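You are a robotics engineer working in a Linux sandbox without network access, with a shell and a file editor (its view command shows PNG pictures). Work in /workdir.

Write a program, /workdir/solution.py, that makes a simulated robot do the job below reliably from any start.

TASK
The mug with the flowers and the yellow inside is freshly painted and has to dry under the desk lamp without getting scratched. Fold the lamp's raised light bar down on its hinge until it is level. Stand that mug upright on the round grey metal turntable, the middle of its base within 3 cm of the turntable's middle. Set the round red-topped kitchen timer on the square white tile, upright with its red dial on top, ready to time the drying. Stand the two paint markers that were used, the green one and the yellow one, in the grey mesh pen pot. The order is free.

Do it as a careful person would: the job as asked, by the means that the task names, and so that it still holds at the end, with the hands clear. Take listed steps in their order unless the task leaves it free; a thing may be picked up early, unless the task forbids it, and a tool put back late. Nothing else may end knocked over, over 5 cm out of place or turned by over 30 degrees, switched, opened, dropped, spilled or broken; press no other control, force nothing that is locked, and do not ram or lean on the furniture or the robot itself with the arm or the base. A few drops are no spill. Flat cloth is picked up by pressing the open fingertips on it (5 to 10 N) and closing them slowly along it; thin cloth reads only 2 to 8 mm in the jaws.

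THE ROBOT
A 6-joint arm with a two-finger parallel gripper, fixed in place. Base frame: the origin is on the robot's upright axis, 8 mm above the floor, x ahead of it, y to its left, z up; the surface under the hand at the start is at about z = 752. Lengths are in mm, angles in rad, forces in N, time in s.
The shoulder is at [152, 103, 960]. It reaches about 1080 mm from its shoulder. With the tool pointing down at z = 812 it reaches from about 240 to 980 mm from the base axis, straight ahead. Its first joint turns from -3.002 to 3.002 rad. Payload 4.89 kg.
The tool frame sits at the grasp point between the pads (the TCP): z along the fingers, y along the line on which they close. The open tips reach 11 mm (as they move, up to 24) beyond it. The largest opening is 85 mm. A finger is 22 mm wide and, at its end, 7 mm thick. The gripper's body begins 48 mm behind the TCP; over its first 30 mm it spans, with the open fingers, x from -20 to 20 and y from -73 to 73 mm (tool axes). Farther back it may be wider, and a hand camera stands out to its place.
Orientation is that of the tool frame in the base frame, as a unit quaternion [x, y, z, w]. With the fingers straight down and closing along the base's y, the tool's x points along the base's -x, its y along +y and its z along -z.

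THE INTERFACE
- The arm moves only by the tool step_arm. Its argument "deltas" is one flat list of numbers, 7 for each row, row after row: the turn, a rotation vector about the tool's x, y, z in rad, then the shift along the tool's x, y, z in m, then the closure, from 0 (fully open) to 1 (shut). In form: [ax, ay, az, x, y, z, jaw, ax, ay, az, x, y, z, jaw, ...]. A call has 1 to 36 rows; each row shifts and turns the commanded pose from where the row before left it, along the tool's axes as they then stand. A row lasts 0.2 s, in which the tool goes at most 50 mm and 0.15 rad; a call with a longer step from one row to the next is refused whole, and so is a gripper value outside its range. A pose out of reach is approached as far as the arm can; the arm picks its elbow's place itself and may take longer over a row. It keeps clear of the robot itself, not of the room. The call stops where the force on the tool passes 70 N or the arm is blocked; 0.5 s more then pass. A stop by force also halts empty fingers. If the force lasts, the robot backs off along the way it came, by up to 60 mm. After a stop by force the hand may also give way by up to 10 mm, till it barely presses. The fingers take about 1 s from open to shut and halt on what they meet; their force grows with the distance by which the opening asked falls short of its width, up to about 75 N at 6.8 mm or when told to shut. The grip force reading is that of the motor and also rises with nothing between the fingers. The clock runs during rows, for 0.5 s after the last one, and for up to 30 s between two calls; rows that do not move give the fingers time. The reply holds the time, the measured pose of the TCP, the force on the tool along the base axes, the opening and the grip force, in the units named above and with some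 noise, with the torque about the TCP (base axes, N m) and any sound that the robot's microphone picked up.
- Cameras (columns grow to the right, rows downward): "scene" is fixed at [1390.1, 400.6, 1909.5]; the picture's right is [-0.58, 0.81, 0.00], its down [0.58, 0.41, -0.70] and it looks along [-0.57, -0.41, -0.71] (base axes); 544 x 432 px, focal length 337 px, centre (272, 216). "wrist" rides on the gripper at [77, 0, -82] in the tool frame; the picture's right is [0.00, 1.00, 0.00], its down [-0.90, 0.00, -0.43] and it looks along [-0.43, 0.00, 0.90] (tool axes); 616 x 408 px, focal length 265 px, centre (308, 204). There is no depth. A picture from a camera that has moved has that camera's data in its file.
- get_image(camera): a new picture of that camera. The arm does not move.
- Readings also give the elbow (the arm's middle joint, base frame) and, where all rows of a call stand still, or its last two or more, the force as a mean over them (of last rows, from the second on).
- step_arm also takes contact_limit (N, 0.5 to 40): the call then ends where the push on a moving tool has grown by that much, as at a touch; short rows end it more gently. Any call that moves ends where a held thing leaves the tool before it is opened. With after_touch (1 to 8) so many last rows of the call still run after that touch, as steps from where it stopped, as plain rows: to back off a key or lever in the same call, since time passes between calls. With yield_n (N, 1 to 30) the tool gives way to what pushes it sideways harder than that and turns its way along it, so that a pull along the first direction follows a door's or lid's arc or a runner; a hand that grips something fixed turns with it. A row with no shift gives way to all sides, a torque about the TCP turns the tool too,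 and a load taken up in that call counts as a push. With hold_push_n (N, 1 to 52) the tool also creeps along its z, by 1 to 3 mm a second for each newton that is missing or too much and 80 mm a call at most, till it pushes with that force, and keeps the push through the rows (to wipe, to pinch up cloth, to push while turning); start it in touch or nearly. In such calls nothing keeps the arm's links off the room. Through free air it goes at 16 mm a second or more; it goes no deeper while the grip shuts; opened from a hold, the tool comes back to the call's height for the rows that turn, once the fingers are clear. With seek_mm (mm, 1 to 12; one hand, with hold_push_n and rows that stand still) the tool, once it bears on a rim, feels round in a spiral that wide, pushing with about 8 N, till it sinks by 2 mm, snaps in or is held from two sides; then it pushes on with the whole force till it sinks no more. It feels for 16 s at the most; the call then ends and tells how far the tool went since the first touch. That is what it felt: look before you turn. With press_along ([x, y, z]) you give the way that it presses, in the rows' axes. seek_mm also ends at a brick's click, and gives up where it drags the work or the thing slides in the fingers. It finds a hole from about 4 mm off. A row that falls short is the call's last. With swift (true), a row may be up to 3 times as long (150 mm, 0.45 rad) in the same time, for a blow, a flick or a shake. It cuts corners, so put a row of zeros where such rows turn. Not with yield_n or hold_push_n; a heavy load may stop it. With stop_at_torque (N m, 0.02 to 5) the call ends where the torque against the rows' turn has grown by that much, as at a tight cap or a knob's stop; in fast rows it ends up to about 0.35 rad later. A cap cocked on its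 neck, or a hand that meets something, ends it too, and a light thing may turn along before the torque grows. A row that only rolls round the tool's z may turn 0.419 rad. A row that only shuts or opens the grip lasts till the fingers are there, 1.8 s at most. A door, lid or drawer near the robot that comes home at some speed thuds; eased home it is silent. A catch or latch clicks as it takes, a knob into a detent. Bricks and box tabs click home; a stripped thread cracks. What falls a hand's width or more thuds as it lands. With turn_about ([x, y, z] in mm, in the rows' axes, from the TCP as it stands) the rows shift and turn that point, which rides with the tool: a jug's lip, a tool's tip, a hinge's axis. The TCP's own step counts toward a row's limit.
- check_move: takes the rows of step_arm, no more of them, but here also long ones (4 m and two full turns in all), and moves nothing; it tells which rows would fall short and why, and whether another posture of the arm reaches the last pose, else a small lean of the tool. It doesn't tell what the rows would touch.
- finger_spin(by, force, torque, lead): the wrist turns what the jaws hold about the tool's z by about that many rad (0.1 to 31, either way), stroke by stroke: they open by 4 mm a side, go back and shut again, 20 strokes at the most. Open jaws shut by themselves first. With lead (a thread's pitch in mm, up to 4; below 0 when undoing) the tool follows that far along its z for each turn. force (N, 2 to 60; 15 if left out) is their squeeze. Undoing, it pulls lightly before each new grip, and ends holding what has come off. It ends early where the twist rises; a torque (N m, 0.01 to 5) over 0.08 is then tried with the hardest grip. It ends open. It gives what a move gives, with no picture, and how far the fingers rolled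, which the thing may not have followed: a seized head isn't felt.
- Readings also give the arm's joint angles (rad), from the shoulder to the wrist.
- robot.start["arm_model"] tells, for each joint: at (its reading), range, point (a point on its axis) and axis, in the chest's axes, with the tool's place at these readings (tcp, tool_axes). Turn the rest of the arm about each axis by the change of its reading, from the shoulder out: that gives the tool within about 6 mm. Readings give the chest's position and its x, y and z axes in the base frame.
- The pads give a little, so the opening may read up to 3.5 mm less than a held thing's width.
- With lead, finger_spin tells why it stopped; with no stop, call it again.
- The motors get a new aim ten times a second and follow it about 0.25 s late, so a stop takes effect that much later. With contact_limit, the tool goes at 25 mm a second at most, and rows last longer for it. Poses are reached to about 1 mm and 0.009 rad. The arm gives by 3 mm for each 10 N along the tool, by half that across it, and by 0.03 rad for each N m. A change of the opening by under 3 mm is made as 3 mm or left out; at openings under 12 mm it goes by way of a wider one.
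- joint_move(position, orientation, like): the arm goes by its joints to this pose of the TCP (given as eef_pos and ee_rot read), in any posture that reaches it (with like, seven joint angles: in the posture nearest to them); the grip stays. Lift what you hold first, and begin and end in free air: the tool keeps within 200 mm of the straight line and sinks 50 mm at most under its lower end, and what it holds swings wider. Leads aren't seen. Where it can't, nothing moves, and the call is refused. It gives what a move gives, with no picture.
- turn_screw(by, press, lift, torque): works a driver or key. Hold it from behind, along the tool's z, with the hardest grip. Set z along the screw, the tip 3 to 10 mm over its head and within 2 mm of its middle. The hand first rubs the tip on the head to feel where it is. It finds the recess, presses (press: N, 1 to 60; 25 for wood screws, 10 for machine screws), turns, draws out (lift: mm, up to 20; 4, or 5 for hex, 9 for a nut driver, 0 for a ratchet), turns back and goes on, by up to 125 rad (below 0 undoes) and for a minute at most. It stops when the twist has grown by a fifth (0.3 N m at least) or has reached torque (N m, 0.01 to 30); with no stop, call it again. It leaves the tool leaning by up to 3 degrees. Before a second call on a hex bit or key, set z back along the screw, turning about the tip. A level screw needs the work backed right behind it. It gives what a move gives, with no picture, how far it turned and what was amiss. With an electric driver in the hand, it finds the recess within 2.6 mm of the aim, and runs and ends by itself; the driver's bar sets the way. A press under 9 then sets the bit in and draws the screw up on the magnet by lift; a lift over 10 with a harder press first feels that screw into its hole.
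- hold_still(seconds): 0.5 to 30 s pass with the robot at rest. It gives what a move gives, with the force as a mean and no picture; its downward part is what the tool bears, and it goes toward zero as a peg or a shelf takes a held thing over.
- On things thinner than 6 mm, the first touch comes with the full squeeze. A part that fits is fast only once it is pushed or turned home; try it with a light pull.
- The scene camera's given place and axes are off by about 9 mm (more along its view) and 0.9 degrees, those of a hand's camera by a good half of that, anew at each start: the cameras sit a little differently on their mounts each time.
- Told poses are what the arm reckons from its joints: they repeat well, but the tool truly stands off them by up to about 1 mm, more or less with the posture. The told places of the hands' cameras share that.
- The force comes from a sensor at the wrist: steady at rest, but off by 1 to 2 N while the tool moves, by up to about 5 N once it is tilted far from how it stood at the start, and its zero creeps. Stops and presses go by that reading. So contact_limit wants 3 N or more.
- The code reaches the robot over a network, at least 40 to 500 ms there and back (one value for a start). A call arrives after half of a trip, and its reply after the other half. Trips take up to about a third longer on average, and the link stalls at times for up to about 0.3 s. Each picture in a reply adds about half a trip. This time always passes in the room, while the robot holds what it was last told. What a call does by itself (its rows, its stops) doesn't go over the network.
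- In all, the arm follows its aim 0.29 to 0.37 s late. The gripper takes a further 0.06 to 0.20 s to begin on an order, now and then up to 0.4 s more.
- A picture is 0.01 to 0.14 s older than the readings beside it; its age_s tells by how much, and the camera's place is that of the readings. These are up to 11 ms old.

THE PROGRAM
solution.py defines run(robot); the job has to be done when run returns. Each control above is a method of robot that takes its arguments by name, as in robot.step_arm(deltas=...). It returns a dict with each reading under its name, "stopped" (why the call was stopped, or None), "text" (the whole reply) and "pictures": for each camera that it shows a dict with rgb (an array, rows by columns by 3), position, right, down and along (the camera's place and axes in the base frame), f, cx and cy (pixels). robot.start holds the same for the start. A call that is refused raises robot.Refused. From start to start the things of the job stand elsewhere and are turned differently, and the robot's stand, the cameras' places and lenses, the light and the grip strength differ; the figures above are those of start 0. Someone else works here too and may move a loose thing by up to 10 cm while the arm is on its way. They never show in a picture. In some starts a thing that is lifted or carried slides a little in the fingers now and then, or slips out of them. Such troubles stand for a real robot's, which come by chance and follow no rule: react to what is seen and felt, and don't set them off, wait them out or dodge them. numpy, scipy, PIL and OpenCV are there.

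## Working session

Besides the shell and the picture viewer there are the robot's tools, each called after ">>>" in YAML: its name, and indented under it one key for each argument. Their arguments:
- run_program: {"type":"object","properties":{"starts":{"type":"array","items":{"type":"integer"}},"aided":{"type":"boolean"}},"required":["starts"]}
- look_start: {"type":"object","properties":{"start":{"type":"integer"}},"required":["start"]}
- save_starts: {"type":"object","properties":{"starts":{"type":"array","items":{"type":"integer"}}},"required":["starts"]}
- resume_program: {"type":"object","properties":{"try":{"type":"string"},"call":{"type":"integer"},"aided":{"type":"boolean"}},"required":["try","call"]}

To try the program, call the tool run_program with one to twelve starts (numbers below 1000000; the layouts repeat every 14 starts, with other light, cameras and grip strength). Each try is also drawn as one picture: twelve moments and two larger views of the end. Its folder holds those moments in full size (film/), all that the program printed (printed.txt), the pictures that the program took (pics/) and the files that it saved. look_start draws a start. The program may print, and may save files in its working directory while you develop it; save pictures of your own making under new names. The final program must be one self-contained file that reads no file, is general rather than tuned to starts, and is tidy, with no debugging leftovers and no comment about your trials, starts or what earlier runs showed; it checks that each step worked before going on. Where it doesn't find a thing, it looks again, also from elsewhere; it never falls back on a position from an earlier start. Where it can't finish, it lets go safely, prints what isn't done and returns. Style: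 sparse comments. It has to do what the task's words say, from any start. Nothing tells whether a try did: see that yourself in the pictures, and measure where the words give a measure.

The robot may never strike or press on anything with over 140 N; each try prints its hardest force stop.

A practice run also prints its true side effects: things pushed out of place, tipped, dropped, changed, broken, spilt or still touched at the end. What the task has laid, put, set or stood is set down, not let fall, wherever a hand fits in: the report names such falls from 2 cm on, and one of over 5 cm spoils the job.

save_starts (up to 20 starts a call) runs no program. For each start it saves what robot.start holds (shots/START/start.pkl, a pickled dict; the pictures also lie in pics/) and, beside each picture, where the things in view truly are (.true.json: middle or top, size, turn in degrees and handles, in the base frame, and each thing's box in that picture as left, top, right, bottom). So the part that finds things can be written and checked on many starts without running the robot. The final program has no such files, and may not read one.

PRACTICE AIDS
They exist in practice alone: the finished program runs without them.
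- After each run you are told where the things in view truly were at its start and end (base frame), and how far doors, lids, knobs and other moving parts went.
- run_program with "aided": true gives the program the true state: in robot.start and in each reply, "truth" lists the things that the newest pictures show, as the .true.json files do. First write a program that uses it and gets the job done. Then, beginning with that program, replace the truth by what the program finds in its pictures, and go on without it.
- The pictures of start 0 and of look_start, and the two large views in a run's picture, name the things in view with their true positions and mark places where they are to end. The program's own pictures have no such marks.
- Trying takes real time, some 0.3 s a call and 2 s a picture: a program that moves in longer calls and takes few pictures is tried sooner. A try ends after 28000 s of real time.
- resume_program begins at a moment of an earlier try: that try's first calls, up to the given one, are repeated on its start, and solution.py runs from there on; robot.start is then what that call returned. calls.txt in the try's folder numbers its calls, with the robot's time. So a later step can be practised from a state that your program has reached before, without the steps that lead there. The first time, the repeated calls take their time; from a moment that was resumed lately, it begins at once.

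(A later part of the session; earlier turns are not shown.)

```bash
cd /workdir && cat src/f_job.py src/w_debug.py
```

```text
# ---------------------------------------------------------------- the job

# The opening to ask for, and the least and the most that it reads with the thing in the fingers.
HOLDS = {"timer": (55.0, 58.0, 66.0), "mug": (0.0, 3.0, 14.0), **dict.fromkeys(MARKERS, (0.0, 10.0, 16.0))}


def same_place(name, a, b):
    return apart(a, b) < 5 and (name not in MARKERS or abs(wrap(a[3] - b[3])) < 0.08)


def corner(width):
    """The fingertip's corner on the camera's side, in the tool frame; it is the lowest when the tool leans."""
    return np.array([11.0, 0.0, tip_reach(width)])


def from_above(cost, width, pose, depth):
    """A grasp with the fingers this deep beside the thing; it is lifted so far that it cannot slide onto the desk."""
    ready = moved(pose, UP * max(70, depth + 35))
    return Move(cost, width, ready, ready, pose, moved(pose, UP * max(30, depth + 10)))


def timer_grasps(place):
    for swing in np.arange(-1.8, 1.81, 0.15):
        pose = place[:3] + UP * (12 + tip_reach(2 * TIMER_R)), tool_frame(bearing(place) + swing)
        yield from_above(3 * abs(swing), OPEN, pose, TIMER_H - 12)


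def mug_grasps(place):
    """A pinch on the rim that spares the paint: deep on the bare wall beside the handle, else above the flowers."""
    for side, off, tilt, depth in itertools.product((1, -1), np.arange(0.7, np.pi, 0.2), (0.3, 0.42, 0.55, 0.7, 0.85), (36, 30, 24, 18)):
        out = place[3] + side * off
        yaw = out - side * np.pi / 2
        swing = wrap(yaw - bearing(place))
        if abs(swing) < 1.3 and (off < 0.8 or depth < 20):
            R = tool_frame(yaw, tilt)
            pinch = place[:3] + heading(out) * (MUG_R - MUG_WALL / 2) + UP * (MUG_H - depth)
            pinch += heading(yaw) * (4 + depth / 2 * np.tan(tilt) - 11 / np.cos(tilt))
            yield from_above(abs(swing) + tilt + 0.3 * (36 - depth), 33.0, (pinch - R @ corner(MUG_WALL), R), depth)


def marker_grasps(place):
    """A grip near one end; the tool leans toward the end that is to go down, by choice not the cap's."""
    for end, inset, tilt, width in itertools.product((1, -1), (20, 30, 40), (0.62, 0.72, 0.48, 0.33, 0.2), (34.0, 26.0)):
        if inset < 14 + 42 * tilt:  # else the hand would meet the pot's rim
            R = tool_frame(place[3] + (end < 0) * np.pi, tilt)
            spot = place[:3] + heading(place[3]) * (PEN_TOP + inset if end > 0 else PEN_FOOT - inset)
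            cost = 11 * (end < 0) + 0.2 * (inset - 20) + 8 * abs(tilt - 0.62) + 0.2 * (34 - width)
            yield from_above(cost, width, (spot - R @ corner(width), R), 2 * PEN_R)


@dataclass
class Hold:
    """What the fingers hold and how wide they read; the move that took it, the pose as measured and its place then."""
    name: str
    width: float
    move: Move
    grasp: tuple
    place: np.ndarray


def stand_moves(hold, spot, peek):
    """Ways to stand the held thing on the spot; peek shifts the last look along the tool's x."""
    (p, R), lift = hold.grasp, hold.move.leave[0] - hold.move.pose[0]
    ahead = wrap(bearing(spot) - bearing(-R[:, 0]))
    for swing in np.arange(-1.8, 1.81, 0.15):
        Q = turn(UP * (ahead + swing))
        pose = spot + Q @ (p - hold.place[:3]), Q @ R
        ready = moved(pose, lift + peek * heading(bearing(pose[1][:, 0])))
        cost = 2 * abs(swing) + abs(ahead + swing)
        yield Move(cost, hold.move.width, ready, moved(pose, lift), pose, moved(pose, UP * 75))


def pot_moves(hold, pot):
    """Ways to stand the held marker in the pot, leaning toward the rim; to one side leaves room for the next."""
    (p, Q), along = hold.grasp, heading(hold.place[3])
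    way = np.sign(along @ Q[:, 2])
    end = (hold.place[:3] + UP * PEN_R + along * (PEN_FOOT if way > 0 else PEN_TOP) - p) @ Q
    inward = bearing(OVER_THE_DESK - pot[:2])
    for swing, aside, out in itertools.product(np.arange(-2.4, 2.41, 0.3), (1.2, -1.2, 0.6, -0.6, 0.0), (12, 22)):
        yaw = inward + swing
        lean = -heading(yaw + aside)
        R = turn(np.cross(UP, lean) * (24 - out) / POT_H) @ tool_frame(yaw, -np.arccos(way * along @ Q[:, 2]))
        pose = pot[:3] + UP * POT_FLOOR + lean * out - R @ end, R
        above = moved(pose, UP * (POT_H + 22))
        cost = 2 * (1.2 - abs(aside)) + 0.1 * (out - 12) + 2 * abs(swing)
        yield Move(cost, 24.0, moved(above, heading(yaw) * 115), above, pose, moved(pose, -R[:, 2] * 85))


class Job:
    def __init__(self, robot):
        self.arm = Arm(robot)
        self.desk = Desk(robot, self.arm)
        self.hold = None

    def check_hold(self):
        _, least, most = HOLDS[self.hold.name]
        if not least < self.arm.width < most or abs(self.arm.width - self.hold.width) > 2.5:
            raise Trouble(f"the {self.hold.name} is not firmly in the fingers")

    def approach(self, name, moves, but, enough):
        """Goes to where the best move begins, until a last picture from there shows that nothing has moved."""
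        arm, desk, hidden = self.arm, self.desk, False
        for _ in range(6):
            before = dict(desk.places)
            move = arm.begin(arm.ranked(moves(before[name]), desk.obstacles(*but), enough), desk.obstacles())
            debug("  move", name, move.cost, move.width, move.pose[0], np.degrees(split_turn(*move.pose)),
                  arm.clearances([move.ready, move.above, move.pose], desk.obstacles(*but), arm.hand(move.width)).min())
            if self.hold:
                self.check_hold()
            if not desk.review(desk.snap(), name) and not hidden:
                desk.find(name)
                hidden = same_place(name, before[name], desk.places[name])
            elif all(same_place(other, before[other], desk.places[other]) for other in before):
                desk.places[name] = before[name]
                return move
        raise Trouble(f"the {name} does not stay where it is")

    def pick(self, name, grasps, body):
        """Takes the thing and lifts it; body are its spheres in its own frame."""
        arm, desk = self.arm, self.desk
        but = ("table",) if name == "mug" else ("table", name)
        for last in (False, True):
            desk.find(name)
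            move = self.approach(name, grasps, but, {"mug": 6, "timer": 25}.get(name, 12))
            touch = arm.lower(move.pose, 4.0, beyond=9.0 if name in MARKERS else 0.0)
            debug("  touch", touch)
            if (touch is None or touch > 6) if name in MARKERS else touch is not None:
                raise Trouble(f"the fingers did not come down beside the {name}")
            if name in MARKERS:
                arm.shift(UP * 2.2)
            if last or desk.still_there(name, desk.snap(), True):
                break
            arm.go(move.ready, speed=70.0)
        place = desk.places[name] + [0, 0, touch or 0, 0]
        arm.grip(HOLDS[name][0])
        debug("  gripped", name, arm.width, arm.reading["grasp_force"], arm.reading["t"])
        p, R = arm.pose
        self.hold = Hold(name, arm.width, move, (p, R), place)
        del desk.places[name]
        self.check_hold()
        arm.load = np.c_[(body[:, :3] @ turn(UP * place[3]).T + place[:3] - p) @ R, body[:, 3]]
        arm.go(move.leave, speed=70.0)
        self.check_hold()
        return self.hold

    def put(self, support, moves, enough, force):
        """Sets the held thing down by touch, lets go and draws the hand off; returns the thing's new origin and axes."""
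        arm, hold = self.arm, self.hold
        for last in (False, False, True):
            move = self.approach(support, moves, ("table",) if support == "pot" else ("table", support), enough)
            arm.go(move.above, speed=100.0)
            self.check_hold()
            touch = arm.lower(move.pose, force, beyond=6.0, careful=14.0)
            debug("  put touch", touch, arm.width, arm.reading["contact_force"])
            self.check_hold()
            if touch is not None and touch < 25 and (last or self.rests_on(support, touch)):
                p, Q = arm.pose[0], arm.pose[1] @ hold.grasp[1].T
                self.let_go(move.width)
                arm.go(moved(move.leave, UP * touch), speed=70.0)
                return p + Q @ (hold.place[:3] - hold.grasp[0]), Q @ turn(UP * hold.place[3])
            arm.go(move.above, speed=70.0)
        raise Trouble(f"the {hold.name} did not come to stand on the {support}")

    def rests_on(self, support, touch):
        """Whether the touch was on the support; the hand hides the pot, whose floor is known by its height."""
        return touch > -0.6 * POT_FLOOR if support == "pot" else self.desk.still_there(support, self.desk.snap(), True)

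    def let_go(self, width):
        self.arm.grip(width)
        self.hold, self.arm.load = None, np.zeros((0, 4))

    def put_back(self):
        """Lowers the held thing where it was taken from, or else right here."""
        arm, hold = self.arm, self.hold
        with suppress(Trouble):
            if apart(arm.pose[0], hold.grasp[0]) > 10:
                arm.travel(moved(hold.move.leave, UP * 20), self.desk.obstacles())
            if arm.lower(hold.grasp, 4.0, careful=18.0) is not None:
                return
        if arm.bears:
            arm.lower((at_height(arm.pose[0], self.desk.table), arm.aim[1]), 4.0)

    def recover(self):
        """After a failed step: sets down what is still held, opens the hand and lifts it clear."""
        arm, desk, hold = self.arm, self.desk, self.hold
        if hold:
            if arm.bears:
                with suppress(Trouble):
                    self.put_back()
            self.let_go(hold.move.width)
            desk.places[hold.name] = hold.place + [*(arm.pose[0] - hold.grasp[0])[:2], 0, 0]
        arm.shift(UP * np.clip(desk.table + 250 - arm.pose[0][2], 0, 100), speed=70.0)

    def stand(self, name, grasps, body, support, height, peek):
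        self.desk.find(support)
        hold = self.pick(name, grasps, body)
        foot, axes = self.put(support, lambda place: stand_moves(hold, place[:3] + UP * height, peek), 25, 4.5)
        self.desk.places[name] = np.r_[foot, bearing(axes[:, 0])]

    def stands_on(self, name, support, tolerance):
        """Whether pictures show the thing upright within this distance of the support's middle."""
        desk = self.desk
        if name not in desk.places or support not in desk.places or apart(desk.places[name], desk.places[support]) > 100:
            return False
        if not desk.review(desk.find(name), support):
            desk.find(support)
        debug("stands_on", name, apart(desk.places[name], desk.places[support]))
        return apart(desk.places[name], desk.places[support]) < tolerance

    def set_timer(self):
        self.stand("timer", timer_grasps, drum_spheres(TIMER_R, TIMER_H), "tile", TILE_H, -50)

    def set_mug(self):
        body = np.vstack([drum_spheres(MUG_R, MUG_H), beads([62, 0, 35], [62, 0, 68], 22)])
        self.stand("mug", mug_grasps, body, "turntable", WHEEL_H, 40)

    def pot_marker(self, name):
        body = beads([PEN_TOP + PEN_R, 0, PEN_R], [PEN_FOOT - PEN_R, 0, PEN_R], PEN_R)
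        self.desk.find("pot")
        hold = self.pick(name, marker_grasps, body)
        origin, axes = self.put("pot", partial(pot_moves, hold), 8, 3.5)
        self.desk.potted[name] = Rod(*(origin + axes @ [x, 0, PEN_R] for x in (PEN_TOP, PEN_FOOT)), 2 * PEN_R)

    def in_pot(self, *names):
        if any(name in self.desk.potted or name not in self.desk.places for name in names):
            self.desk.find_potted()
        return all(name in self.desk.potted for name in names)

    def fold_lamp(self):
        """Clamps the bar and leads it round its hinge, so that the light lamp is neither pushed nor tipped."""
        arm, desk = self.arm, self.desk
        lamp = np.r_[desk.places["lamp"], desk.bar]
        across = lamp_axis(lamp)

        def clamp(angle, place=lamp):
            hinge, axes = bar_frame(np.r_[place[:4], angle])
            return hinge + axes[:, 0] * 180 - across * 8, np.c_[-axes[:, 0], np.cross(axes[:, 0], across), across]

        arc = [clamp(angle) for angle in np.linspace(lamp[4], 0.05, 2 + int(abs(lamp[4]) / 0.035))]
        if arm.clearances(arc, desk.obstacles("lamp"), hand_spheres(40), 0.03).min() < 10:
            raise Trouble("the lamp's bar is out of reach")
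        arm.grip(45)
        arm.travel(moved(arc[0], -across * 90), desk.obstacles())
        seen, share = fit([BAR_PART], [desk.snap()], lamp, (3, 3, 0.3, 0.01, 0.01), (6.0, 3.0))
        off = (clamp(seen[4], seen)[0] - arc[0][0]) @ arc[0][1]
        debug("  bar", share, off)
        if share < 0.5 or abs(off[1]) > 5 or abs(off[2]) > 25:
            raise Trouble("the lamp's bar is not where it was")
        try:
            if arm.feel(arc[0], 3.0, 25.0):
                raise Trouble("the fingers met the lamp's bar")
            arm.grip(0)
            debug("  clamp", arm.width, arm.reading["contact_force"])
            if not 7 < arm.width < 16:
                raise Trouble("the fingers missed the lamp's bar")
            stopped = arm.follow(arc[1:], 40.0, trust=0.0)
            debug("  arc", arm.width, arm.reading["contact_force"])
            if stopped:
                raise Trouble(f"the bar did not follow ({stopped})")
            stopped = arm.follow([clamp(-0.015)], 10.0, trust=0.0, contact_limit=6.0)
            debug("  end", stopped, arm.reading["contact_force"])
        finally:
            arm.grip(45)
            arm.shift(-across * 90, speed=80.0)

    def lamp_level(self):
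        return abs(self.desk.find_lamp()[4]) < np.radians(2.5)

    def achieve(self, done, act):
        """Acts until the pictures show the step done; tells whether they do."""
        for attempts_left in range(5, -1, -1):
            try:
                if done():
                    return True
                if attempts_left:
                    act()
            except Trouble as trouble:
                print(f"Trouble: {trouble}.")
                with suppress(Trouble):
                    self.recover()
                if isinstance(trouble, Missing):
                    break
        return False

    def run(self):
        steps = {
            "the timer on the tile": (lambda: self.stands_on("timer", "tile", 15), self.set_timer),
            "the mug on the turntable": (lambda: self.stands_on("mug", "turntable", 22), self.set_mug),
            **{f"the {name} in the pen pot": (partial(self.in_pot, name), partial(self.pot_marker, name)) for name in MARKERS},
            "the lamp's bar level": (self.lamp_level, self.fold_lamp),
        }
        self.desk.survey()
        with suppress(Trouble):
            self.desk.find_lamp()
        for _ in range(2):  # the second round checks that everything still holds
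            undone = [goal for goal, step in steps.items() if not self.achieve(*step)]
        with suppress(Trouble):
            self.arm.grip(OPEN)
            self.arm.travel(self.desk.first.pose, self.desk.obstacles())
        print(f"Not done: {', '.join(undone)}." if undone else "Done.")


def run(robot):
    Job(robot).run()


np.set_printoptions(suppress=True, linewidth=200)


def debug(*items):
    print(*(np.round(x, 2) if isinstance(x, (float, np.ndarray, np.floating)) else x for x in items))
```

```bash
cd /workdir && cat src/c_view.py src/e_desk.py
```

```text
# ---------------------------------------------------------------- pictures

def ramp(x, low, high):
    return np.clip((x - low) / (high - low), 0, 1)


def colour_channels(rgb):
    """Soft 0..1 maps of the colours that matter, after taking out the picture's colour cast."""
    image = rgb.astype(np.float32)
    top, bottom = image.max(2), image.min(2)
    plain = (top > 110) & (top < 248) & (top - bottom < 0.22 * top)
    if plain.sum() > 500:
        cast = np.median(image[plain] / image[plain].mean(1, keepdims=True), axis=0)
        image = image / (1 + (cast - 1) * ramp(bottom, 256, 235)[..., None])
    image = image.astype(np.float32)
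    hue, _, value = cv2.split(cv2.cvtColor(image / 255, cv2.COLOR_RGB2HSV))
    vivid = (image.max(2) - image.min(2)) / (image.max(2) + 15)

    def tint(centre, sure, none):
        return ramp(np.abs((hue - centre + 180) % 360 - 180), none, sure) * vivid

    light = image.mean(2) / 255
    paper = cv2.blur(cv2.morphologyEx(light, cv2.MORPH_CLOSE, np.ones((11, 11), np.uint8)), (3, 3))
    return {"red": tint(2, 12, 20), "yellow": tint(50, 14, 24), "green": tint(125, 35, 55), "blue": tint(205, 25, 45),
            "warm": tint(25, 30, 45), "vivid": vivid, "shade": 1 - light, "dark": ramp(value, 0.62, 0.42),
            "lines": np.clip(paper - light, 0, 1)}


class View:
    """A wrist picture with its camera's place; mount is the correction to the told place that all views share."""

    def __init__(self, picture, mount, pose, hidden):
        self.rgb = np.asarray(picture["rgb"], np.uint8)
        self.mount = mount
        self.told_eye = np.array(picture["position"], float)
        self.told_axes = np.array([picture["right"], picture["down"], picture["along"]], float).T
        self.f, self.centre = float(picture["f"]), np.array([picture["cx"], picture["cy"]]) - 0.5
        self.channels = colour_channels(self.rgb)
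        self.pose, self.hidden = pose, hidden
        self.remount()

    def camera(self, mount):
        return self.told_eye + self.told_axes @ mount[3:], self.told_axes @ turn(mount[:3])

    def remount(self):
        """Takes over the newest correction and masks what the hand and its load hide."""
        self.eye, self.axes = self.camera(self.mount)
        covered = np.zeros(self.rgb.shape[:2], np.uint8)
        spheres = carried(self.hidden, self.pose[0][None], self.pose[1][None])[0]
        spots, depth = self.project(spheres[:, :3])
        for spot, d, radius in zip(spots, depth, spheres[:, 3]):
            if d > radius + 12:
                stretch = np.sqrt(1 + ((spot - self.centre) ** 2).sum() / self.f ** 2)
                cv2.circle(covered, tuple(int(x) for x in spot), int(self.f * (radius + 2.5) / d * stretch), 1, -1)
        near = cv2.dilate(covered, np.ones((31, 31), np.uint8)) > 0
        parts, _ = ndimage.label((near & (self.rgb.max(2) < 75)) | (covered > 0))
        covered = np.isin(parts, np.unique(parts[covered > 0])).astype(np.uint8)
        self.free = 1.0 - cv2.dilate(covered, np.ones((5, 5), np.uint8)).astype(np.float32)

    def project(self, X):
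        local = (X - self.eye) @ self.axes
        return self.centre + self.f * local[..., :2] / np.maximum(local[..., 2:], 1e-3), local[..., 2]

    def read(self, image, spots):
        flat = np.clip(spots.reshape(-1, 2), -10, 5000).astype(np.float32)
        flat = np.pad(flat, ((0, -len(flat) % 512), (0, 0))).reshape(-1, 512, 2)
        values = cv2.remap(image, flat, None, cv2.INTER_LINEAR, borderValue=0)
        return values.ravel()[:spots.size // 2].reshape(spots.shape[:-1])

    def sample(self, channel, X):
        """The channel at these points, and whether each is in plain view."""
        spots, depth = self.project(X)
        return self.read(self.channels[channel], spots), (self.read(self.free, spots) > 0.99) & (depth > 20)


def calibrate(views):
    """Finds how the camera truly sits on the hand, from features matched between the views."""
    sift, matcher = cv2.SIFT_create(contrastThreshold=0.02, enable_precise_upscale=True), cv2.BFMatcher()
    features = []
    for view in views:
        mask = cv2.erode((view.free > 0).astype(np.uint8), np.ones((9, 9), np.uint8))
        keys, looks = sift.detectAndCompute(cv2.cvtColor(view.rgb, cv2.COLOR_RGB2GRAY), mask)
        rays = np.array([[*(np.array(key.pt) - view.centre) / view.f, 1.0] for key in keys])
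        features.append((rays, np.array([key.size for key in keys]), looks))
    pairs = []
    for i, j in itertools.combinations(range(len(views)), 2):
        if min(len(features[i][0]), len(features[j][0])) < 10 or np.linalg.norm(views[i].eye - views[j].eye) < 30:
            continue
        good = [(a.queryIdx, a.trainIdx) for a, b in matcher.knnMatch(features[i][2], features[j][2], k=2)
                if a.distance < 0.75 * b.distance]
        if len(good) >= 6:
            a, b = np.array(good).T
            sharp = 1 / np.hypot(1, np.maximum(features[i][1][a], features[j][1][b]) / 5)
            pairs.append((i, j, features[i][0][a], features[j][0][b], sharp))
    if len(pairs) < 4:
        return False

    def misses(mount):
        cameras = [view.camera(mount) for view in views]
        out = []
        for i, j, a, b, sharp in pairs:
            a, b = unit(a) @ cameras[i][1].T, unit(b) @ cameras[j][1].T
            base = unit(cameras[j][0] - cameras[i][0])
            na, nb = np.cross(base, a), np.cross(base, b)
            out.append(views[i].f * sharp * (na * b).sum(1) / np.sqrt((na ** 2).sum(1) + (nb ** 2).sum(1) + 1e-6))
        return np.concatenate(out)

    spread = np.array([0.008] * 3 + [4.0] * 3)
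    mount = np.zeros(6)
    for scale in (3.0, 1.0, 0.4):
        keep = np.abs(misses(mount)) < 5 * scale
        mount = least_squares(lambda m: np.r_[misses(m)[keep], 0.3 * m / spread], mount, loss="cauchy",
                              f_scale=scale, x_scale=spread).x
    if (np.abs(misses(mount)) < 0.6).sum() < 80 or np.abs(mount / spread).max() > 5:
        return False
    views[0].mount[:] = mount
    for view in views:
        view.remount()
    return True


# ---------------------------------------------------------------- the desk

# A sweep over the space in front of the robot: the camera's place above the desk, its aim on the desk, its yaw.
SURVEY = [((400, -60, 560), (640, -230), -0.6), ((430, -140, 450), (520, -120), -1.5), ((580, -40, 450), (740, -120), 0.2),
          ((430, 120, 480), (560, 40), 1.2), ((640, 160, 480), (820, 160), -0.9), ((700, 360, 440), (860, 400), 1.7),
          ((640, 330, 500), (840, 330), 0.4)]
WHOLE_DESK = (700.0, 50.0), 750.0
OVER_THE_DESK = np.array([1000.0, 50.0])


class Desk:
    """Where the things are, kept up to date from the wrist camera."""

    def __init__(self, robot, arm):
        self.robot, self.arm = robot, arm
        self.mount, self.calibrated = np.zeros(6), False
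        self.table = TABLE_GUESS
        self.places, self.potted = {}, {}
        self.bar = None
        self.first = self.view(robot.start)

    def view(self, reply):
        return View(reply["pictures"]["wrist"], self.mount, self.arm.pose, self.arm.hand())

    def snap(self):
        return self.view(self.robot.get_image(camera="wrist"))

    def shapes(self, name):
        place = self.places[name]
        foot, ahead = place[:3], heading(place[3])
        if name in MARKERS:
            return [Rod(foot + UP * PEN_R + ahead * PEN_TOP, foot + UP * PEN_R + ahead * PEN_FOOT, PEN_R)]
        if name == "mug":
            grip = foot + ahead * (MUG_HANDLE - 10) + UP * (MUG_H - 16)
            return [Drum(foot + UP * MUG_H, MUG_R, MUG_WALL), Rod(grip - ahead * 25, grip, 11), Rod(grip, grip - UP * 60, 11)]
        if name == "lamp":
            hinge = foot + UP * POLE_H
            angles = np.linspace(0, 1.3, 10) if self.bar is None else [self.bar]
            return [Block(foot, place[3], np.add(LAMP_BASE, 2)), Block(foot, place[3], (12, 65, 28)), Rod(foot, hinge, 18),
                    *(Rod(hinge, hinge + BAR_LENGTH * (ahead * np.cos(a) + UP * np.sin(a)), 22) for a in angles)]
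        return [{"timer": Drum(foot + UP * TIMER_H, TIMER_R), "turntable": Drum(foot + UP * WHEEL_H, WHEEL_R),
                 "pot": Drum(foot + UP * POT_H, POT_R, 3.0), "sponge": Block(foot, place[3], SPONGE),
                 "tile": Block(foot, place[3], (TILE_HALF, TILE_HALF, TILE_H))}[name]]

    def obstacles(self, *but):
        things = [shape for name in self.places if name not in but for shape in self.shapes(name)]
        return [Plane(UP * (self.table - 30 * ("table" in but)), UP), *things, *self.potted.values()]

    def ground(self, name, place):
        """The height of what a thing at this place stands on."""
        if name in ("mug", "timer", *MARKERS):
            for support, height in (("turntable", WHEEL_H), ("tile", TILE_H)):
                if support in self.places and self.shapes(support)[0].distance(at_height(place, self.table)) < 0:
                    return self.table + height
        return self.table

    def locate(self, name, views, centre, span, doubt=0.03, needed=GOOD_MATCH):
        """The thing's place within span of centre, or None; doubt is how far its height may be off."""
        look, wheel = LOOKS[name], self.places.get("turntable")
        matches = search(look, views, self.table, centre, span)
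        if wheel is not None and self.ground(name, wheel) > self.table and apart(wheel, centre) < span + WHEEL_R:
            matches += search(look, views, self.table + WHEEL_H, wheel, WHEEL_R)
        matches = [(score, place) for score, place in matches if abs(self.ground(name, place) - place[2]) < 10]
        self.score = max([m[0] for m in matches], default=0)  # DEBUG
        matches = [(score + (2 * flowers(place, views) if name == "mug" else 0), place)
                   for score, place in matches if score > needed]
        for _, place in sorted(matches, key=lambda match: -match[0]):
            place[2] = self.ground(name, place)
            place, share = fit(look.parts, views, place, (10, 10, doubt, 0.1 if look.turns else 1e-4))
            self.share = share  # DEBUG
            if share > 0.45:
                if name == "mug":
                    place[3] = handle_bearing(place, views)
                return place
        return None

    def still_there(self, name, view, LOG=False):
        """Whether the part of the thing's outline that is in view lies where it was noted."""
        place, share = fit(LOOKS[name].parts, [view], self.places[name], (3, 3, 0.03, 1e-4), (5.0, 2.5))
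        if LOG: debug("  still_there", name, share, apart(place, self.places[name]))
        return share > 0.6 and apart(place, self.places[name]) < 5

    def survey(self, offset=(0, 0, 0)):
        """Looks over the whole desk for everything that has no place yet."""
        views = [] if self.calibrated else [self.first]
        for eye, aim, yaw in SURVEY:
            pose = looking(np.add(eye, offset) + UP * self.table, at_height(aim, self.table), yaw)
            with suppress(Trouble):
                if self.arm.clearances([pose], self.obstacles(), self.arm.hand()).min() > 30:
                    self.arm.travel(pose, self.obstacles())
                    views.append(self.snap())
        self.calibrated = self.calibrated or calibrate(views)
        if not self.places:
            for names in (("timer", "mug"), ("timer", "mug", "turntable", *MARKERS)):
                found = [self.locate(name, views, *WHOLE_DESK, doubt=15) for name in names]
                heights = [place[2] for place in found if place is not None and abs(place[2] - self.table) < 35]
                self.table = float(np.median(heights or [self.table]))
                debug("table", self.table, np.array(heights), self.calibrated)
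        for name in LOOKS:
            if name not in self.places and name not in self.potted:
                place = self.locate(name, views, *WHOLE_DESK)
                debug("survey", name, place, self.score)
                if place is not None:
                    self.places[name] = place

    def look_at(self, name, distance, side=None):
        target = self.places[name][:3] + UP * LOOKS[name].cues[0].height
        self.arm.travel(self.arm.viewpoint(target, distance, self.obstacles(), side), self.obstacles())
        return self.snap()

    def review(self, view, wanted, span=140.0):
        """Notes what this picture shows to have moved; tells whether it shows the wanted thing."""
        for name, old in self.places.items():
            distance = np.linalg.norm(view.eye - old[:3])
            if name != wanted and distance < 480 and not self.still_there(name, view):
                new = self.locate(name, [view], old, span, needed=SURE_MATCH)
                if new is not None and apart(new, old) > 3 + 0.02 * distance:
                    debug("  MOVED", name, new - old, self.score, self.share)
                    self.places[name] = new
        unmoved = self.still_there(wanted, view, True)
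        new = self.locate(wanted, [view], self.places[wanted], 40.0 if unmoved else span)
        debug("  review", wanted, None if new is None else new - self.places[wanted], self.score, self.share)
        if new is not None:
            self.places[wanted] = new
        return unmoved or new is not None

    def find(self, name):
        """Looks for the thing from close by, then from farther off and other sides, then over the whole desk."""
        close = {"lamp": (380, 0.0), "turntable": (290, None)}.get(name, (240, None))
        for offset in ((0, 0, 0), (-50, 60, -60), None):
            for distance, side, span in ((*close, 140), (430, None, 300), (340, 0.6, 250), (340, -0.6, 250)):
                with suppress(NoWay):
                    if name in self.places:
                        view = self.look_at(name, distance, side)
                        if self.review(view, name, span):
                            return view
            if offset is not None:
                self.places.pop(name, None)
                self.survey(offset)
        raise Missing(f"the {name} is not to be seen")

    def find_potted(self):
        """Looks into the pot from two sides and notes which markers stand in it."""
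        self.find("pot")
        views = [self.look_at("pot", 230, side) for side in (1.2, -0.6)]
        rods = {name: marker_in_pot(name, self.places["pot"], views) for name in MARKERS}
        self.potted = {name: rod for name, rod in rods.items() if rod is not None}
        for name in self.potted:
            self.places.pop(name, None)

    def find_lamp(self):
        """Measures the hinge and the bar's angle from above the lamp's base and from two places beside the bar."""
        views = [self.find("lamp")]
        place = self.places["lamp"]
        hinge, ahead, across = place[:3] + UP * POLE_H, heading(place[3]), lamp_axis(place)
        for along, out, up in ((30, 350, 130), (220, 360, 290), (120, 300, 200), (-40, 400, 260)):
            eye, target = hinge + ahead * along - across * out + UP * up, hinge + ahead * 90 + UP * 60
            pose = looking(eye, target, bearing(target - eye))
            with suppress(NoWay):
                if self.arm.clearances([pose], self.obstacles(), self.arm.hand()).min() > 30:
                    self.arm.travel(pose, self.obstacles())
                    views.append(self.snap())
            lamp = fit_lamp(place, views) if len(views) > 2 else None
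            if lamp is not None:
                debug("lamp", lamp[:3], np.degrees(lamp[3:]))
                self.places["lamp"], self.bar = lamp[:4], lamp[4]
                return lamp
        raise Trouble("the lamp's bar is not to be seen")


def lamp_axis(place):
    """The hinge's axis, pointing away from the robot."""
    axis = heading(place[3] + np.pi / 2)
    return axis * np.sign(axis[:2] @ place[:2])
```

```bash
cd /workdir && cat src/d_find.py; cat build.sh keep.sh edit.py; cat tools.py
```

```text
# ---------------------------------------------------------------- finding things
# A thing's place is (x, y, z of its foot, yaw). A search over flattened views finds it roughly;
# fitting its outline to the edges in the pictures makes that exact.


def patch(x0, x1, y0, y1, both_sides=False):
    points = np.mgrid[x0:x1 + 0.1:1.0, y0:y1 + 0.1:1.0].reshape(2, -1).T
    return np.vstack([points, points * [1, -1]]) if both_sides else points


def ring(inner, outer):
    points = patch(-outer, outer, -outer, outer)
    radius = np.hypot(*points.T)
    return points[(radius >= inner) & (radius <= outer)]


def circle_edge(radius):
    normals = heading(np.linspace(0, 2 * np.pi, 360, endpoint=False))[:, :2]
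    return np.c_[normals * radius, normals]


def sides_edge(x0, x1, y):
    points = patch(x0, x1, y, y, True)
    return np.c_[points, np.tile([0.0, 1.0], (len(points), 1))]


def square_edge(a, b):
    return np.vstack([sides_edge(4 - a, a - 4, b), sides_edge(4 - b, b - 4, a)[:, [1, 0, 3, 2]]])


def drum_outline(low, high):
    """The silhouette of an upright drum between two circles (radius, z): points, tangents and outward normals."""
    def outline(eye):
        out = heading(np.linspace(0, 2 * np.pi, 48, endpoint=False))
        facing = (out @ eye - high[0]) * (high[1] - low[1]) + (eye[2] - high[1]) * (low[0] - high[0]) > 0
        X = np.where(facing[:, None], out * low[0] + UP * low[1], out * high[0] + UP * high[1])
        return X, np.cross(UP, out), out
    return outline


def slab_outline(a, b, low, high):
    def outline(eye):
        sides = []
        for out, half, length in zip(heading(np.arange(4) * np.pi / 2), (a, b, a, b), (b, a, b, a)):
            along = np.cross(UP, out)
            X = out * half + UP * (low if out @ eye > half else high) + np.outer(np.linspace(-0.8, 0.8, 12) * length, along)
            sides.append((X, np.tile(along, (12, 1)), np.tile(out, (12, 1))))
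        return tuple(np.vstack(part) for part in zip(*sides))
    return outline


def beam_outline(a, b, side, half_side, half_other):
    """The two silhouette edges of a straight bar of oblong section."""
    a, b, side = (np.asarray(v, float) for v in (a, b, side))
    along = unit(b - a)
    corners = np.array([side * i * half_side + np.cross(along, side) * j * half_other for i in (-1, 1) for j in (-1, 1)])

    def outline(eye):
        ray = a - eye - along * ((a - eye) @ along)
        across = unit(np.cross(along, ray))
        spread = (corners @ across) / ((corners + ray) @ unit(ray))
        line = np.linspace(a, b, 24)
        X = np.vstack([line + corners[spread.argmax()], line + corners[spread.argmin()]])
        return X, np.tile(along, (48, 1)), np.repeat([across, -across], 24, 0)
    return outline


def pen_outline(eye):
    along, middle = np.array([1.0, 0, 0]), UP * PEN_R
    across = unit(np.cross(along, eye - middle))
    line = np.linspace(middle + along * (PEN_COLLAR + 4), middle + along * (PEN_FOOT - 6), 16)
    X, T, N = [line + across * PEN_R, line - across * PEN_R], [np.tile(along, (32, 1))], [np.repeat([across, -across], 16, 0)]
    crown = np.cross(across, along)
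    for x, way in ((PEN_COLLAR, -1), (PEN_FOOT - 1, 1)):
        if way < 0 and eye[0] > x + 1.2 * np.hypot(eye[1], eye[2]) or way > 0 and eye[0] < x - 1.2 * np.hypot(eye[1], eye[2]):
            continue
        lift = PEN_R * 0.9 * (-0.8 if way > 0 and eye[0] > x else 1)
        X.append(middle + along * x + crown * lift + np.outer(np.linspace(-2.5, 2.5, 5), across))
        T.append(np.tile(across, (5, 1)))
        N.append(np.tile(along * way, (5, 1)))
    return np.vstack(X), np.vstack(T), np.vstack(N)


@dataclass
class Cue:
    """A channel's mean over some points at some height; it counts in full from about this level on."""
    weight: float
    channel: str
    level: float
    height: float
    points: np.ndarray


@dataclass
class Look:
    """What a thing looks like: cues for the search, and an outline for the fit with its channel and contrast."""
    cues: list
    outline: object
    channel: str
    contrast: float
    turns: bool = False
    flip: float = 0.0

    @property
    def parts(self):
        return [(standing, self.outline, self.channel, self.contrast)]


def pen_look(colour, level):
    return Look([Cue(0.8, colour, level, 8, patch(PEN_COLLAR + 3, PEN_FOOT - 3, -3, 3)),
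                 Cue(0.15, colour, level / 2, 8, patch(PEN_TOP + 1, PEN_TOP + 3, -3, 3)),
                 Cue(0.2, "edge", 0.5, 7, sides_edge(PEN_TOP + 6, PEN_COLLAR - 4, PEN_R)),
                 Cue(0.15, colour, level, 8, patch(PEN_FOOT - 14, PEN_FOOT - 3, -3, 3)),
                 Cue(-1.0, "vivid", 0.3, 8, patch(PEN_COLLAR, PEN_FOOT, 11, 16, True)),
                 Cue(-0.5, "vivid", 0.4, 8, patch(PEN_TOP + 10, PEN_COLLAR - 6, -4, 4)),
                 Cue(-0.3, colour, level, 8, patch(PEN_FOOT + 6, PEN_FOOT + 16, -3, 3))],
                pen_outline, colour, 0.1, True, PEN_COLLAR + PEN_FOOT)


LOOKS = {
    "turntable": Look([Cue(1.1, "edge", 0.7, WHEEL_H, circle_edge(WHEEL_R)), Cue(0.2, "vivid", 0.3, WHEEL_H, ring(0, 12)),
                       Cue(-1.0, "vivid", 0.4, WHEEL_H, ring(30, 85))],
                      drum_outline((WHEEL_R, WHEEL_H - 2), (WHEEL_R, WHEEL_H - 1)), "any", 0.025),
    "pot": Look([Cue(1.1, "edge", 1.0, POT_H - 1, circle_edge(POT_R)), Cue(0.35, "edge", 0.5, POT_FLOOR, circle_edge(POT_R - 3)),
                 Cue(0.7, "shade", 1.0, POT_H, ring(35, 39)), Cue(-0.7, "shade", 1.0, POT_H, ring(45, 50)),
                 Cue(-1.0, "vivid", 0.8, POT_H, ring(0, 38))],
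                drum_outline((POT_R - 1, 1), (POT_R, POT_H - 2)), "shade", 0.03),
    "tile": Look([Cue(0.8, "edge", 0.8, TILE_H, square_edge(TILE_HALF, TILE_HALF)),
                  Cue(0.25, "warm", 0.07, TILE_H, patch(-43, 14, 30, 43)), Cue(0.2, "blue", 0.1, TILE_H, patch(22, 28, 30, 43)),
                  Cue(0.1, "lines", 0.15, TILE_H, patch(35, 42, 30, 43)), Cue(-1.0, "vivid", 0.25, TILE_H, patch(-45, 45, -45, 12))],
                 slab_outline(TILE_HALF, TILE_HALF, TILE_H, TILE_H), "light", 0.02, True),
    "timer": Look([Cue(1.2, "red", 0.5, 57, ring(0, 25)), Cue(-1.0, "red", 0.3, 55, ring(38, 46))],
                  drum_outline((TIMER_R, 49.5), (TIMER_R - 1, 55.5)), "red", 0.15),
    "mug": Look([Cue(1.25, "yellow", 0.6, MUG_H, ring(24, 38)), Cue(-1.0, "yellow", 0.4, MUG_H, ring(47, 56))],
                drum_outline((MUG_R, MUG_H - 2), (MUG_R - 0.5, MUG_H - 0.5)), "yellow", 0.15),
    "green marker": pen_look("green", 0.17),
    "yellow marker": pen_look("yellow", 0.45),
    "lamp": Look([Cue(0.6, "edge", 0.7, LAMP_BASE[2], square_edge(*LAMP_BASE[:2])), Cue(0.8, "dark", 1.0, LAMP_BASE[2], patch(-48, 48, -72, 72)),
                  Cue(-0.4, "dark", 1.0, LAMP_BASE[2], patch(-4, 4, 40, 60)), Cue(-0.6, "dark", 1.0, 0, patch(70, 90, -80, 80)),
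                  Cue(-0.5, "vivid", 1.0, LAMP_BASE[2], patch(-48, 48, -72, 72))],
                 slab_outline(*LAMP_BASE[:2], 3.6, LAMP_BASE[2] - 0.5), "shade", 0.08, True, 0.1),
    "sponge": Look([Cue(1.1, "green", 0.25, SPONGE[2], patch(-40, 40, -27, 27))],
                   slab_outline(*SPONGE[:2], SPONGE[2] - 6, SPONGE[2]), "green", 0.08, True),
}
GOOD_MATCH, SURE_MATCH = 0.74, 0.9


def flatten(views, channel, z, xs, ys):
    """The views' mean of a channel on the level plane z, and where any of them sees that plane.

    The channel "edge" is complex: the brightness slope's direction, doubled so that its sign drops out.
    """
    X = np.dstack([*np.meshgrid(xs, ys), np.full((len(ys), len(xs)), z)])
    total, weight = np.zeros(X.shape[:2]), np.zeros(X.shape[:2])
    for view in views:
        spots, depth = view.project(X)
        seen = (view.read(view.free, spots) > 0.99) & (depth > 20)
        if not seen.any():
            continue
        blur = max(0.35 * (xs[1] - xs[0]) * view.f / max(np.median(depth[seen]), 100), 0.3)
        values = view.read(cv2.GaussianBlur(view.channels["shade" if channel == "edge" else channel], (0, 0), blur), spots)
        if channel == "edge":
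            smooth = cv2.GaussianBlur(values, (0, 0), 0.6)
            slope = (cv2.Sobel(smooth, cv2.CV_32F, 1, 0) + 1j * cv2.Sobel(smooth, cv2.CV_32F, 0, 1)) / 8
            values = slope ** 2 / (np.abs(slope) ** 2 + 0.012 ** 2)
            seen = ndimage.binary_erosion(seen, iterations=2)
        near = seen * (300 / np.linalg.norm(X - view.eye, axis=2)) ** 3
        total, weight = total + values * near, weight + near
    return total / np.maximum(weight, 1e-6), (weight > 0).astype(np.float32)


def stencil(points, yaw, cell, values=1.0):
    spots = points[:, :2] @ turn(UP * yaw)[:2, :2].T / cell
    half = int(np.abs(spots).max()) + 2
    size, corner = 2 * half + 1, np.floor(spots).astype(int)
    kernel = np.zeros(size * size)
    for dx, dy in itertools.product((0, 1), repeat=2):
        share = np.prod(1 - np.abs(spots - corner - (dx, dy)), axis=1) * values / len(points)
        kernel += np.bincount((corner[:, 1] + dy + half) * size + corner[:, 0] + dx + half, share, size * size)
    return kernel.reshape(size, size).astype(np.float32)


def scan(look, views, table, centre, span, cell, yaws, count):
    """The best few matches (score, place) on a grid of this cell size."""
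    xs, ys = (c + np.arange(-(span + 100) // cell, (span + 100) // cell + 1) * cell for c in centre[:2])
    X, Y = np.meshgrid(xs, ys)
    inside = (np.hypot(X - centre[0], Y - centre[1]) <= span) & (np.hypot(X, Y) < 1200) & (X > 180)
    maps = {(channel, height): flatten(views, channel, table + height, xs, ys)
            for channel, height in {(cue.channel, cue.height) for cue in look.cues}}

    def match(image, cue, yaw, values=1.0):
        kernel = stencil(cue.points, yaw, cell, values)
        return cv2.filter2D(image.astype(np.float32), -1, kernel, borderType=cv2.BORDER_CONSTANT)

    best, best_yaw = np.full(X.shape, -1.0), np.zeros(X.shape)
    for yaw in yaws:
        main = look.cues[0]
        score, cover = 0.0, match(maps[main.channel, main.height][1], main, yaw)
        for cue in look.cues:
            image = maps[cue.channel, cue.height][0]
            if cue.channel == "edge":
                double = 2 * (np.arctan2(cue.points[:, 3], cue.points[:, 2]) + yaw)
                mean = match(image.real, cue, yaw, np.cos(double)) + match(image.imag, cue, yaw, np.sin(double))
            else:
                mean = match(image, cue, yaw)
            score += cue.weight * np.tanh(mean / np.maximum(cover, 0.7) / cue.level)
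        score = np.where(inside & (cover > 0.4), score, -1.0)
        best_yaw[score > best] = yaw
        best = np.maximum(best, score)
    matches = []
    for _ in range(count):
        at = np.unravel_index(best.argmax(), best.shape)
        if best[at] > 0:
            matches.append((float(best[at]), np.array([X[at], Y[at], table, wrap(best_yaw[at])])))
        best[np.hypot(X - X[at], Y - Y[at]) < 40] = -1
    return matches


def search(look, views, table, centre, span):
    """The best few matches (score, place) within span of centre."""
    yaws = np.arange(48 if look.turns else 1) * 2 * np.pi / 48
    matches = []
    for _, place in scan(look, views, table, centre, span, 5.0, yaws, 3):
        near = place[3] + np.array([-0.06, 0.0, 0.06] if look.turns else [0.0])
        matches += scan(look, views, table, place, 10, 2.5, near, 1)
        if look.flip:
            other = place[:3] + heading(place[3]) * look.flip
            matches += scan(look, views, table, other, 10, 2.5, near + np.pi, 1)
    return matches


def standing(place):
    return place[:3], turn(UP * place[3])


def edge_points(view, X, T, N, channel, contrast, reach):
    """For outline points: which are in view, which meet an edge within reach (mm), where, and the edge's normal."""
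    spots, depth = view.project(X)
    normal = unit((view.project(X + T)[0] - spots)[:, ::-1] * [1, -1] + 1e-9)
    normal *= np.where(((view.project(X + N)[0] - spots) * normal).sum(1) < 0, -1, 1)[:, None]
    pixels = float(np.clip(reach * view.f / max(np.median(depth), 30), 2.0, 30))
    steps = np.arange(-np.ceil(pixels) - 1.5, np.ceil(pixels) + 1.6, 0.5)
    lines = spots[:, None] + steps[None, :, None] * normal[:, None]
    seen = (view.read(view.free, lines).min(1) > 0.99) & (depth > 20)
    profile = view.read(view.channels["shade" if channel in ("any", "light") else channel], lines)
    drop = profile[:, :-4] - profile[:, 4:]
    drop = {"any": np.abs(drop), "light": -drop}.get(channel, drop)
    steps = steps[2:-2]
    peak = 1 + (drop * np.exp(-0.5 * (steps / pixels) ** 2))[:, 1:-1].argmax(1)
    before, top, after = (drop[np.arange(len(X)), peak + i] for i in (-1, 0, 1))
    nudge = np.clip(0.25 * (after - before) / np.maximum(2 * top - before - after, 1e-4), -0.5, 0.5)
    return seen, seen & (top > contrast), spots + (steps[peak] + nudge)[:, None] * normal, normal


def fit(parts, views, start, spread, reaches=(7.0, 4.0, 2.5)):
    """Moves a place so that its outlines lie on edges; returns it and the share of the outline that does.

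    parts are (frame, outline, channel, contrast), frame giving origin and axes for a place.
    """
    place = start = np.array(start, float)
    spread = np.array(spread, float)
    for reach in reaches:
        found, visible = [], 0
        for view, (frame, outline, channel, contrast) in itertools.product(views, parts):
            origin, axes = frame(place)
            X, T, N = outline((view.eye - origin) @ axes)
            seen, met, spots, normal = edge_points(view, origin + X @ axes.T, T @ axes.T, N @ axes.T, channel, contrast, reach)
            visible += seen.sum()
            if met.any():
                found.append((view, frame, X[met], spots[met], normal[met]))
        if sum(len(item[2]) for item in found) < 12:
            return place, 0.0

        def misses(p):
            frames = {frame: frame(p) for frame, *_ in parts}
            return np.concatenate([((view.project(frames[frame][0] + X @ frames[frame][1].T)[0] - spots) * normal).sum(1)
                                   for view, frame, X, spots, normal in found])

        place = least_squares(lambda p: np.r_[misses(p), (p - start) / spread], place, loss="soft_l1",
                              f_scale=0.5, x_scale=spread).x
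    return place, float((np.abs(misses(place)) < 1.5).sum() / visible)


def colour_along(views, channel, X, level):
    """How strongly each view shows the channel on each line of points (the last but one axis of X)."""
    shares = []
    for view in views:
        values, seen = view.sample(channel, X)
        shares.append((np.tanh(values / level) * seen).sum(-1) / np.maximum(seen.sum(-1), X.shape[-2] / 2))
    return np.array(shares)


def flowers(place, views):
    """How much paint the wall of a mug at this place shows."""
    paint = [0.0]
    for view in views:
        if apart(view.eye, place) > 0.3 * (view.eye[2] - place[2]) + MUG_R:
            out = heading(bearing(view.eye - place[:3]) + np.linspace(-0.9, 0.9, 15))
            wall = place[:3] + out[:, None] * MUG_R + np.outer(np.linspace(25, 65, 9), UP)
            paint.append(colour_along([view], "vivid", wall.reshape(-1, 3), 0.5)[0])
    return max(paint)


def handle_bearing(place, views):
    """The way that the mug's yellow handle points; where no view shows it, it is behind the mug."""
    angles = np.linspace(-np.pi, np.pi, 72, endpoint=False)
    X = place[:3] + heading(angles)[:, None] * np.linspace(52, 70, 6)[:, None] + UP * (MUG_H - 14)
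    yellow = colour_along(views, "yellow", X, 0.5)
    narrow = (yellow - np.maximum(np.roll(yellow, 3, 1), np.roll(yellow, -3, 1))).clip(0).sum(0)
    return angles[narrow.argmax()] if narrow.max() > 0.25 else bearing(place[:3] - views[-1].eye)


def marker_in_pot(name, pot, views):
    """The marker as a rod that stands in the pot, or None; it takes views from two sides."""
    grid = np.mgrid[-32:33:4.0, -32:33:4.0, 0:1].reshape(3, -1).T
    grid = grid[np.linalg.norm(grid, axis=1) <= POT_R - PEN_R - 1] + pot[:3]
    feet = np.repeat(grid, len(grid), 0) + UP * POT_FLOOR
    ways = unit(np.tile(grid, (len(grid), 1)) + UP * POT_H - feet)
    look, length, barrel = LOOKS[name], PEN_FOOT - PEN_TOP, np.linspace(8, PEN_FOOT - PEN_COLLAR - 3, 12)
    shares = [colour_along(views, look.channel, feet[:, None] + ways[:, None] * along[:, None], look.cues[0].level)
              for along in (barrel, length - barrel)]
    score = np.maximum(*(np.sqrt(share.min(0) * share.max(0)) for share in shares))
    best = score.argmax()
    debug(name, "in pot", score[best], feet[best] - pot[:3], ways[best])
    return Rod(feet[best], feet[best] + ways[best] * length, PEN_R + 2) if score[best] > 0.35 else None


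def bar_frame(lamp):
    """The hinge and the bar's axes, for a lamp's place with the bar's angle as its fifth number."""
    return lamp[:3] + UP * POLE_H, turn(UP * lamp[3]) @ turn([0, -lamp[4], 0])


BAR_PART = (bar_frame, beam_outline([40, 0, 0.7], [300, 0, 0.7], [0, 1, 0], 14.5, 4.7), "shade", 0.06)
LAMP_PARTS = [*LOOKS["lamp"].parts, BAR_PART,
              (standing, beam_outline([0, 0, 70], [0, 0, 340], [1, 0, 0], 7.4, 11.9), "shade", 0.03)]


def fit_lamp(place, views):
    """The lamp's place with the bar's angle, or None."""
    angles = np.radians(np.arange(-10.0, 90.0, 1.0))
    ways = np.outer(np.cos(angles), heading(place[3])) + np.outer(np.sin(angles), UP)
    X = place[:3] + UP * POLE_H + ways[:, None] * np.linspace(60, 300, 25)[:, None]
    dark = colour_along(views, "dark", X, 1.0).sum(0)
    ridge = ndimage.gaussian_filter1d(dark - ndimage.grey_opening(dark, 21), 1.0)
    lamp, _ = fit(LAMP_PARTS, views, np.r_[place[:4], angles[ridge.argmax()]], (10, 10, 0.3, 0.03, 0.1), (12, 7, 4, 2.5))
    _, share = fit([BAR_PART], views, lamp, (0.01, 0.01, 0.01, 1e-5, 1e-5), (2.5,))
    return lamp if share > 0.5 else None
cd /workdir; cat src/[a-w]_*.py > solution.py; python3 -c "import solution"; python3 -m pyflakes solution.py 2>/dev/null
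cd /workdir; for d in runs/$1_start*; do s=${d##*start}; mkdir -p data/r$1_$s; cp -r $d/pics $d/printed.txt $d/calls.txt data/r$1_$s/; done
def sub(f,a,b):
    s=open(f).read(); assert s.count(a)==1,(f,a,s.count(a)); open(f,'w').write(s.replace(a,b))
def between(f,a,b,new):
    s=open(f).read(); i=s.index(a); j=s.index(b,i); open(f,'w').write(s[:i]+new+s[j:])
import pickle, json, numpy as np, cv2, glob, os
def load(s):
    return pickle.load(open(f'/workdir/shots/{s}/start.pkl','rb'))
def truth(s):
    T={}
    for c in ('scene','wrist'):
        for t in json.load(open(f'/workdir/shots/{s}/pics/000_{c}.true.json'))['things']:
            T.setdefault(t['name'],t)
    return T
def save(n,rgb): cv2.imwrite(n,np.ascontiguousarray(rgb[...,::-1]))
def montage(ims,cols):
    h=max(i.shape[0] for i in ims); w=max(i.shape[1] for i in ims)
    rows=(len(ims)+cols-1)//cols
    M=np.zeros((rows*h,cols*w,3),np.uint8)
    for k,i in enumerate(ims):
        if i.ndim==2: i=np.dstack([i]*3)
        M[k//cols*h:k//cols*h+i.shape[0],k%cols*w:k%cols*w+i.shape[1]]=i
    return M
def runpics(run,cam='wrist'):
    out=[]
    d=run if run.startswith('/') else f'/workdir/runs/{run}'
    for f in sorted(glob.glob(f'{d}/pics/*_{cam}.png')):
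        j=json.load(open(f[:-4]+'.json')); d={k:(np.array(v) if isinstance(v,list) else v) for k,v in j.items()}
        d['rgb']=cv2.imread(f)[...,::-1].copy(); d['name']=os.path.basename(f)[:-4]; out.append(d)
    return out
def sheet(run,idx=None,cols=3,k=1.0,out='/workdir/tmp/a.png'):
    P=runpics(run); ims=[]
    for i in (range(len(P)) if idx is None else idx):
        im=cv2.resize(P[i]['rgb'],None,fx=k,fy=k,interpolation=cv2.INTER_AREA); cv2.putText(im,f"{i}:{P[i]['name']}",(3,14),0,0.5,(0,0,255),1); ims.append(im)
    save(out,montage(ims,cols))
```

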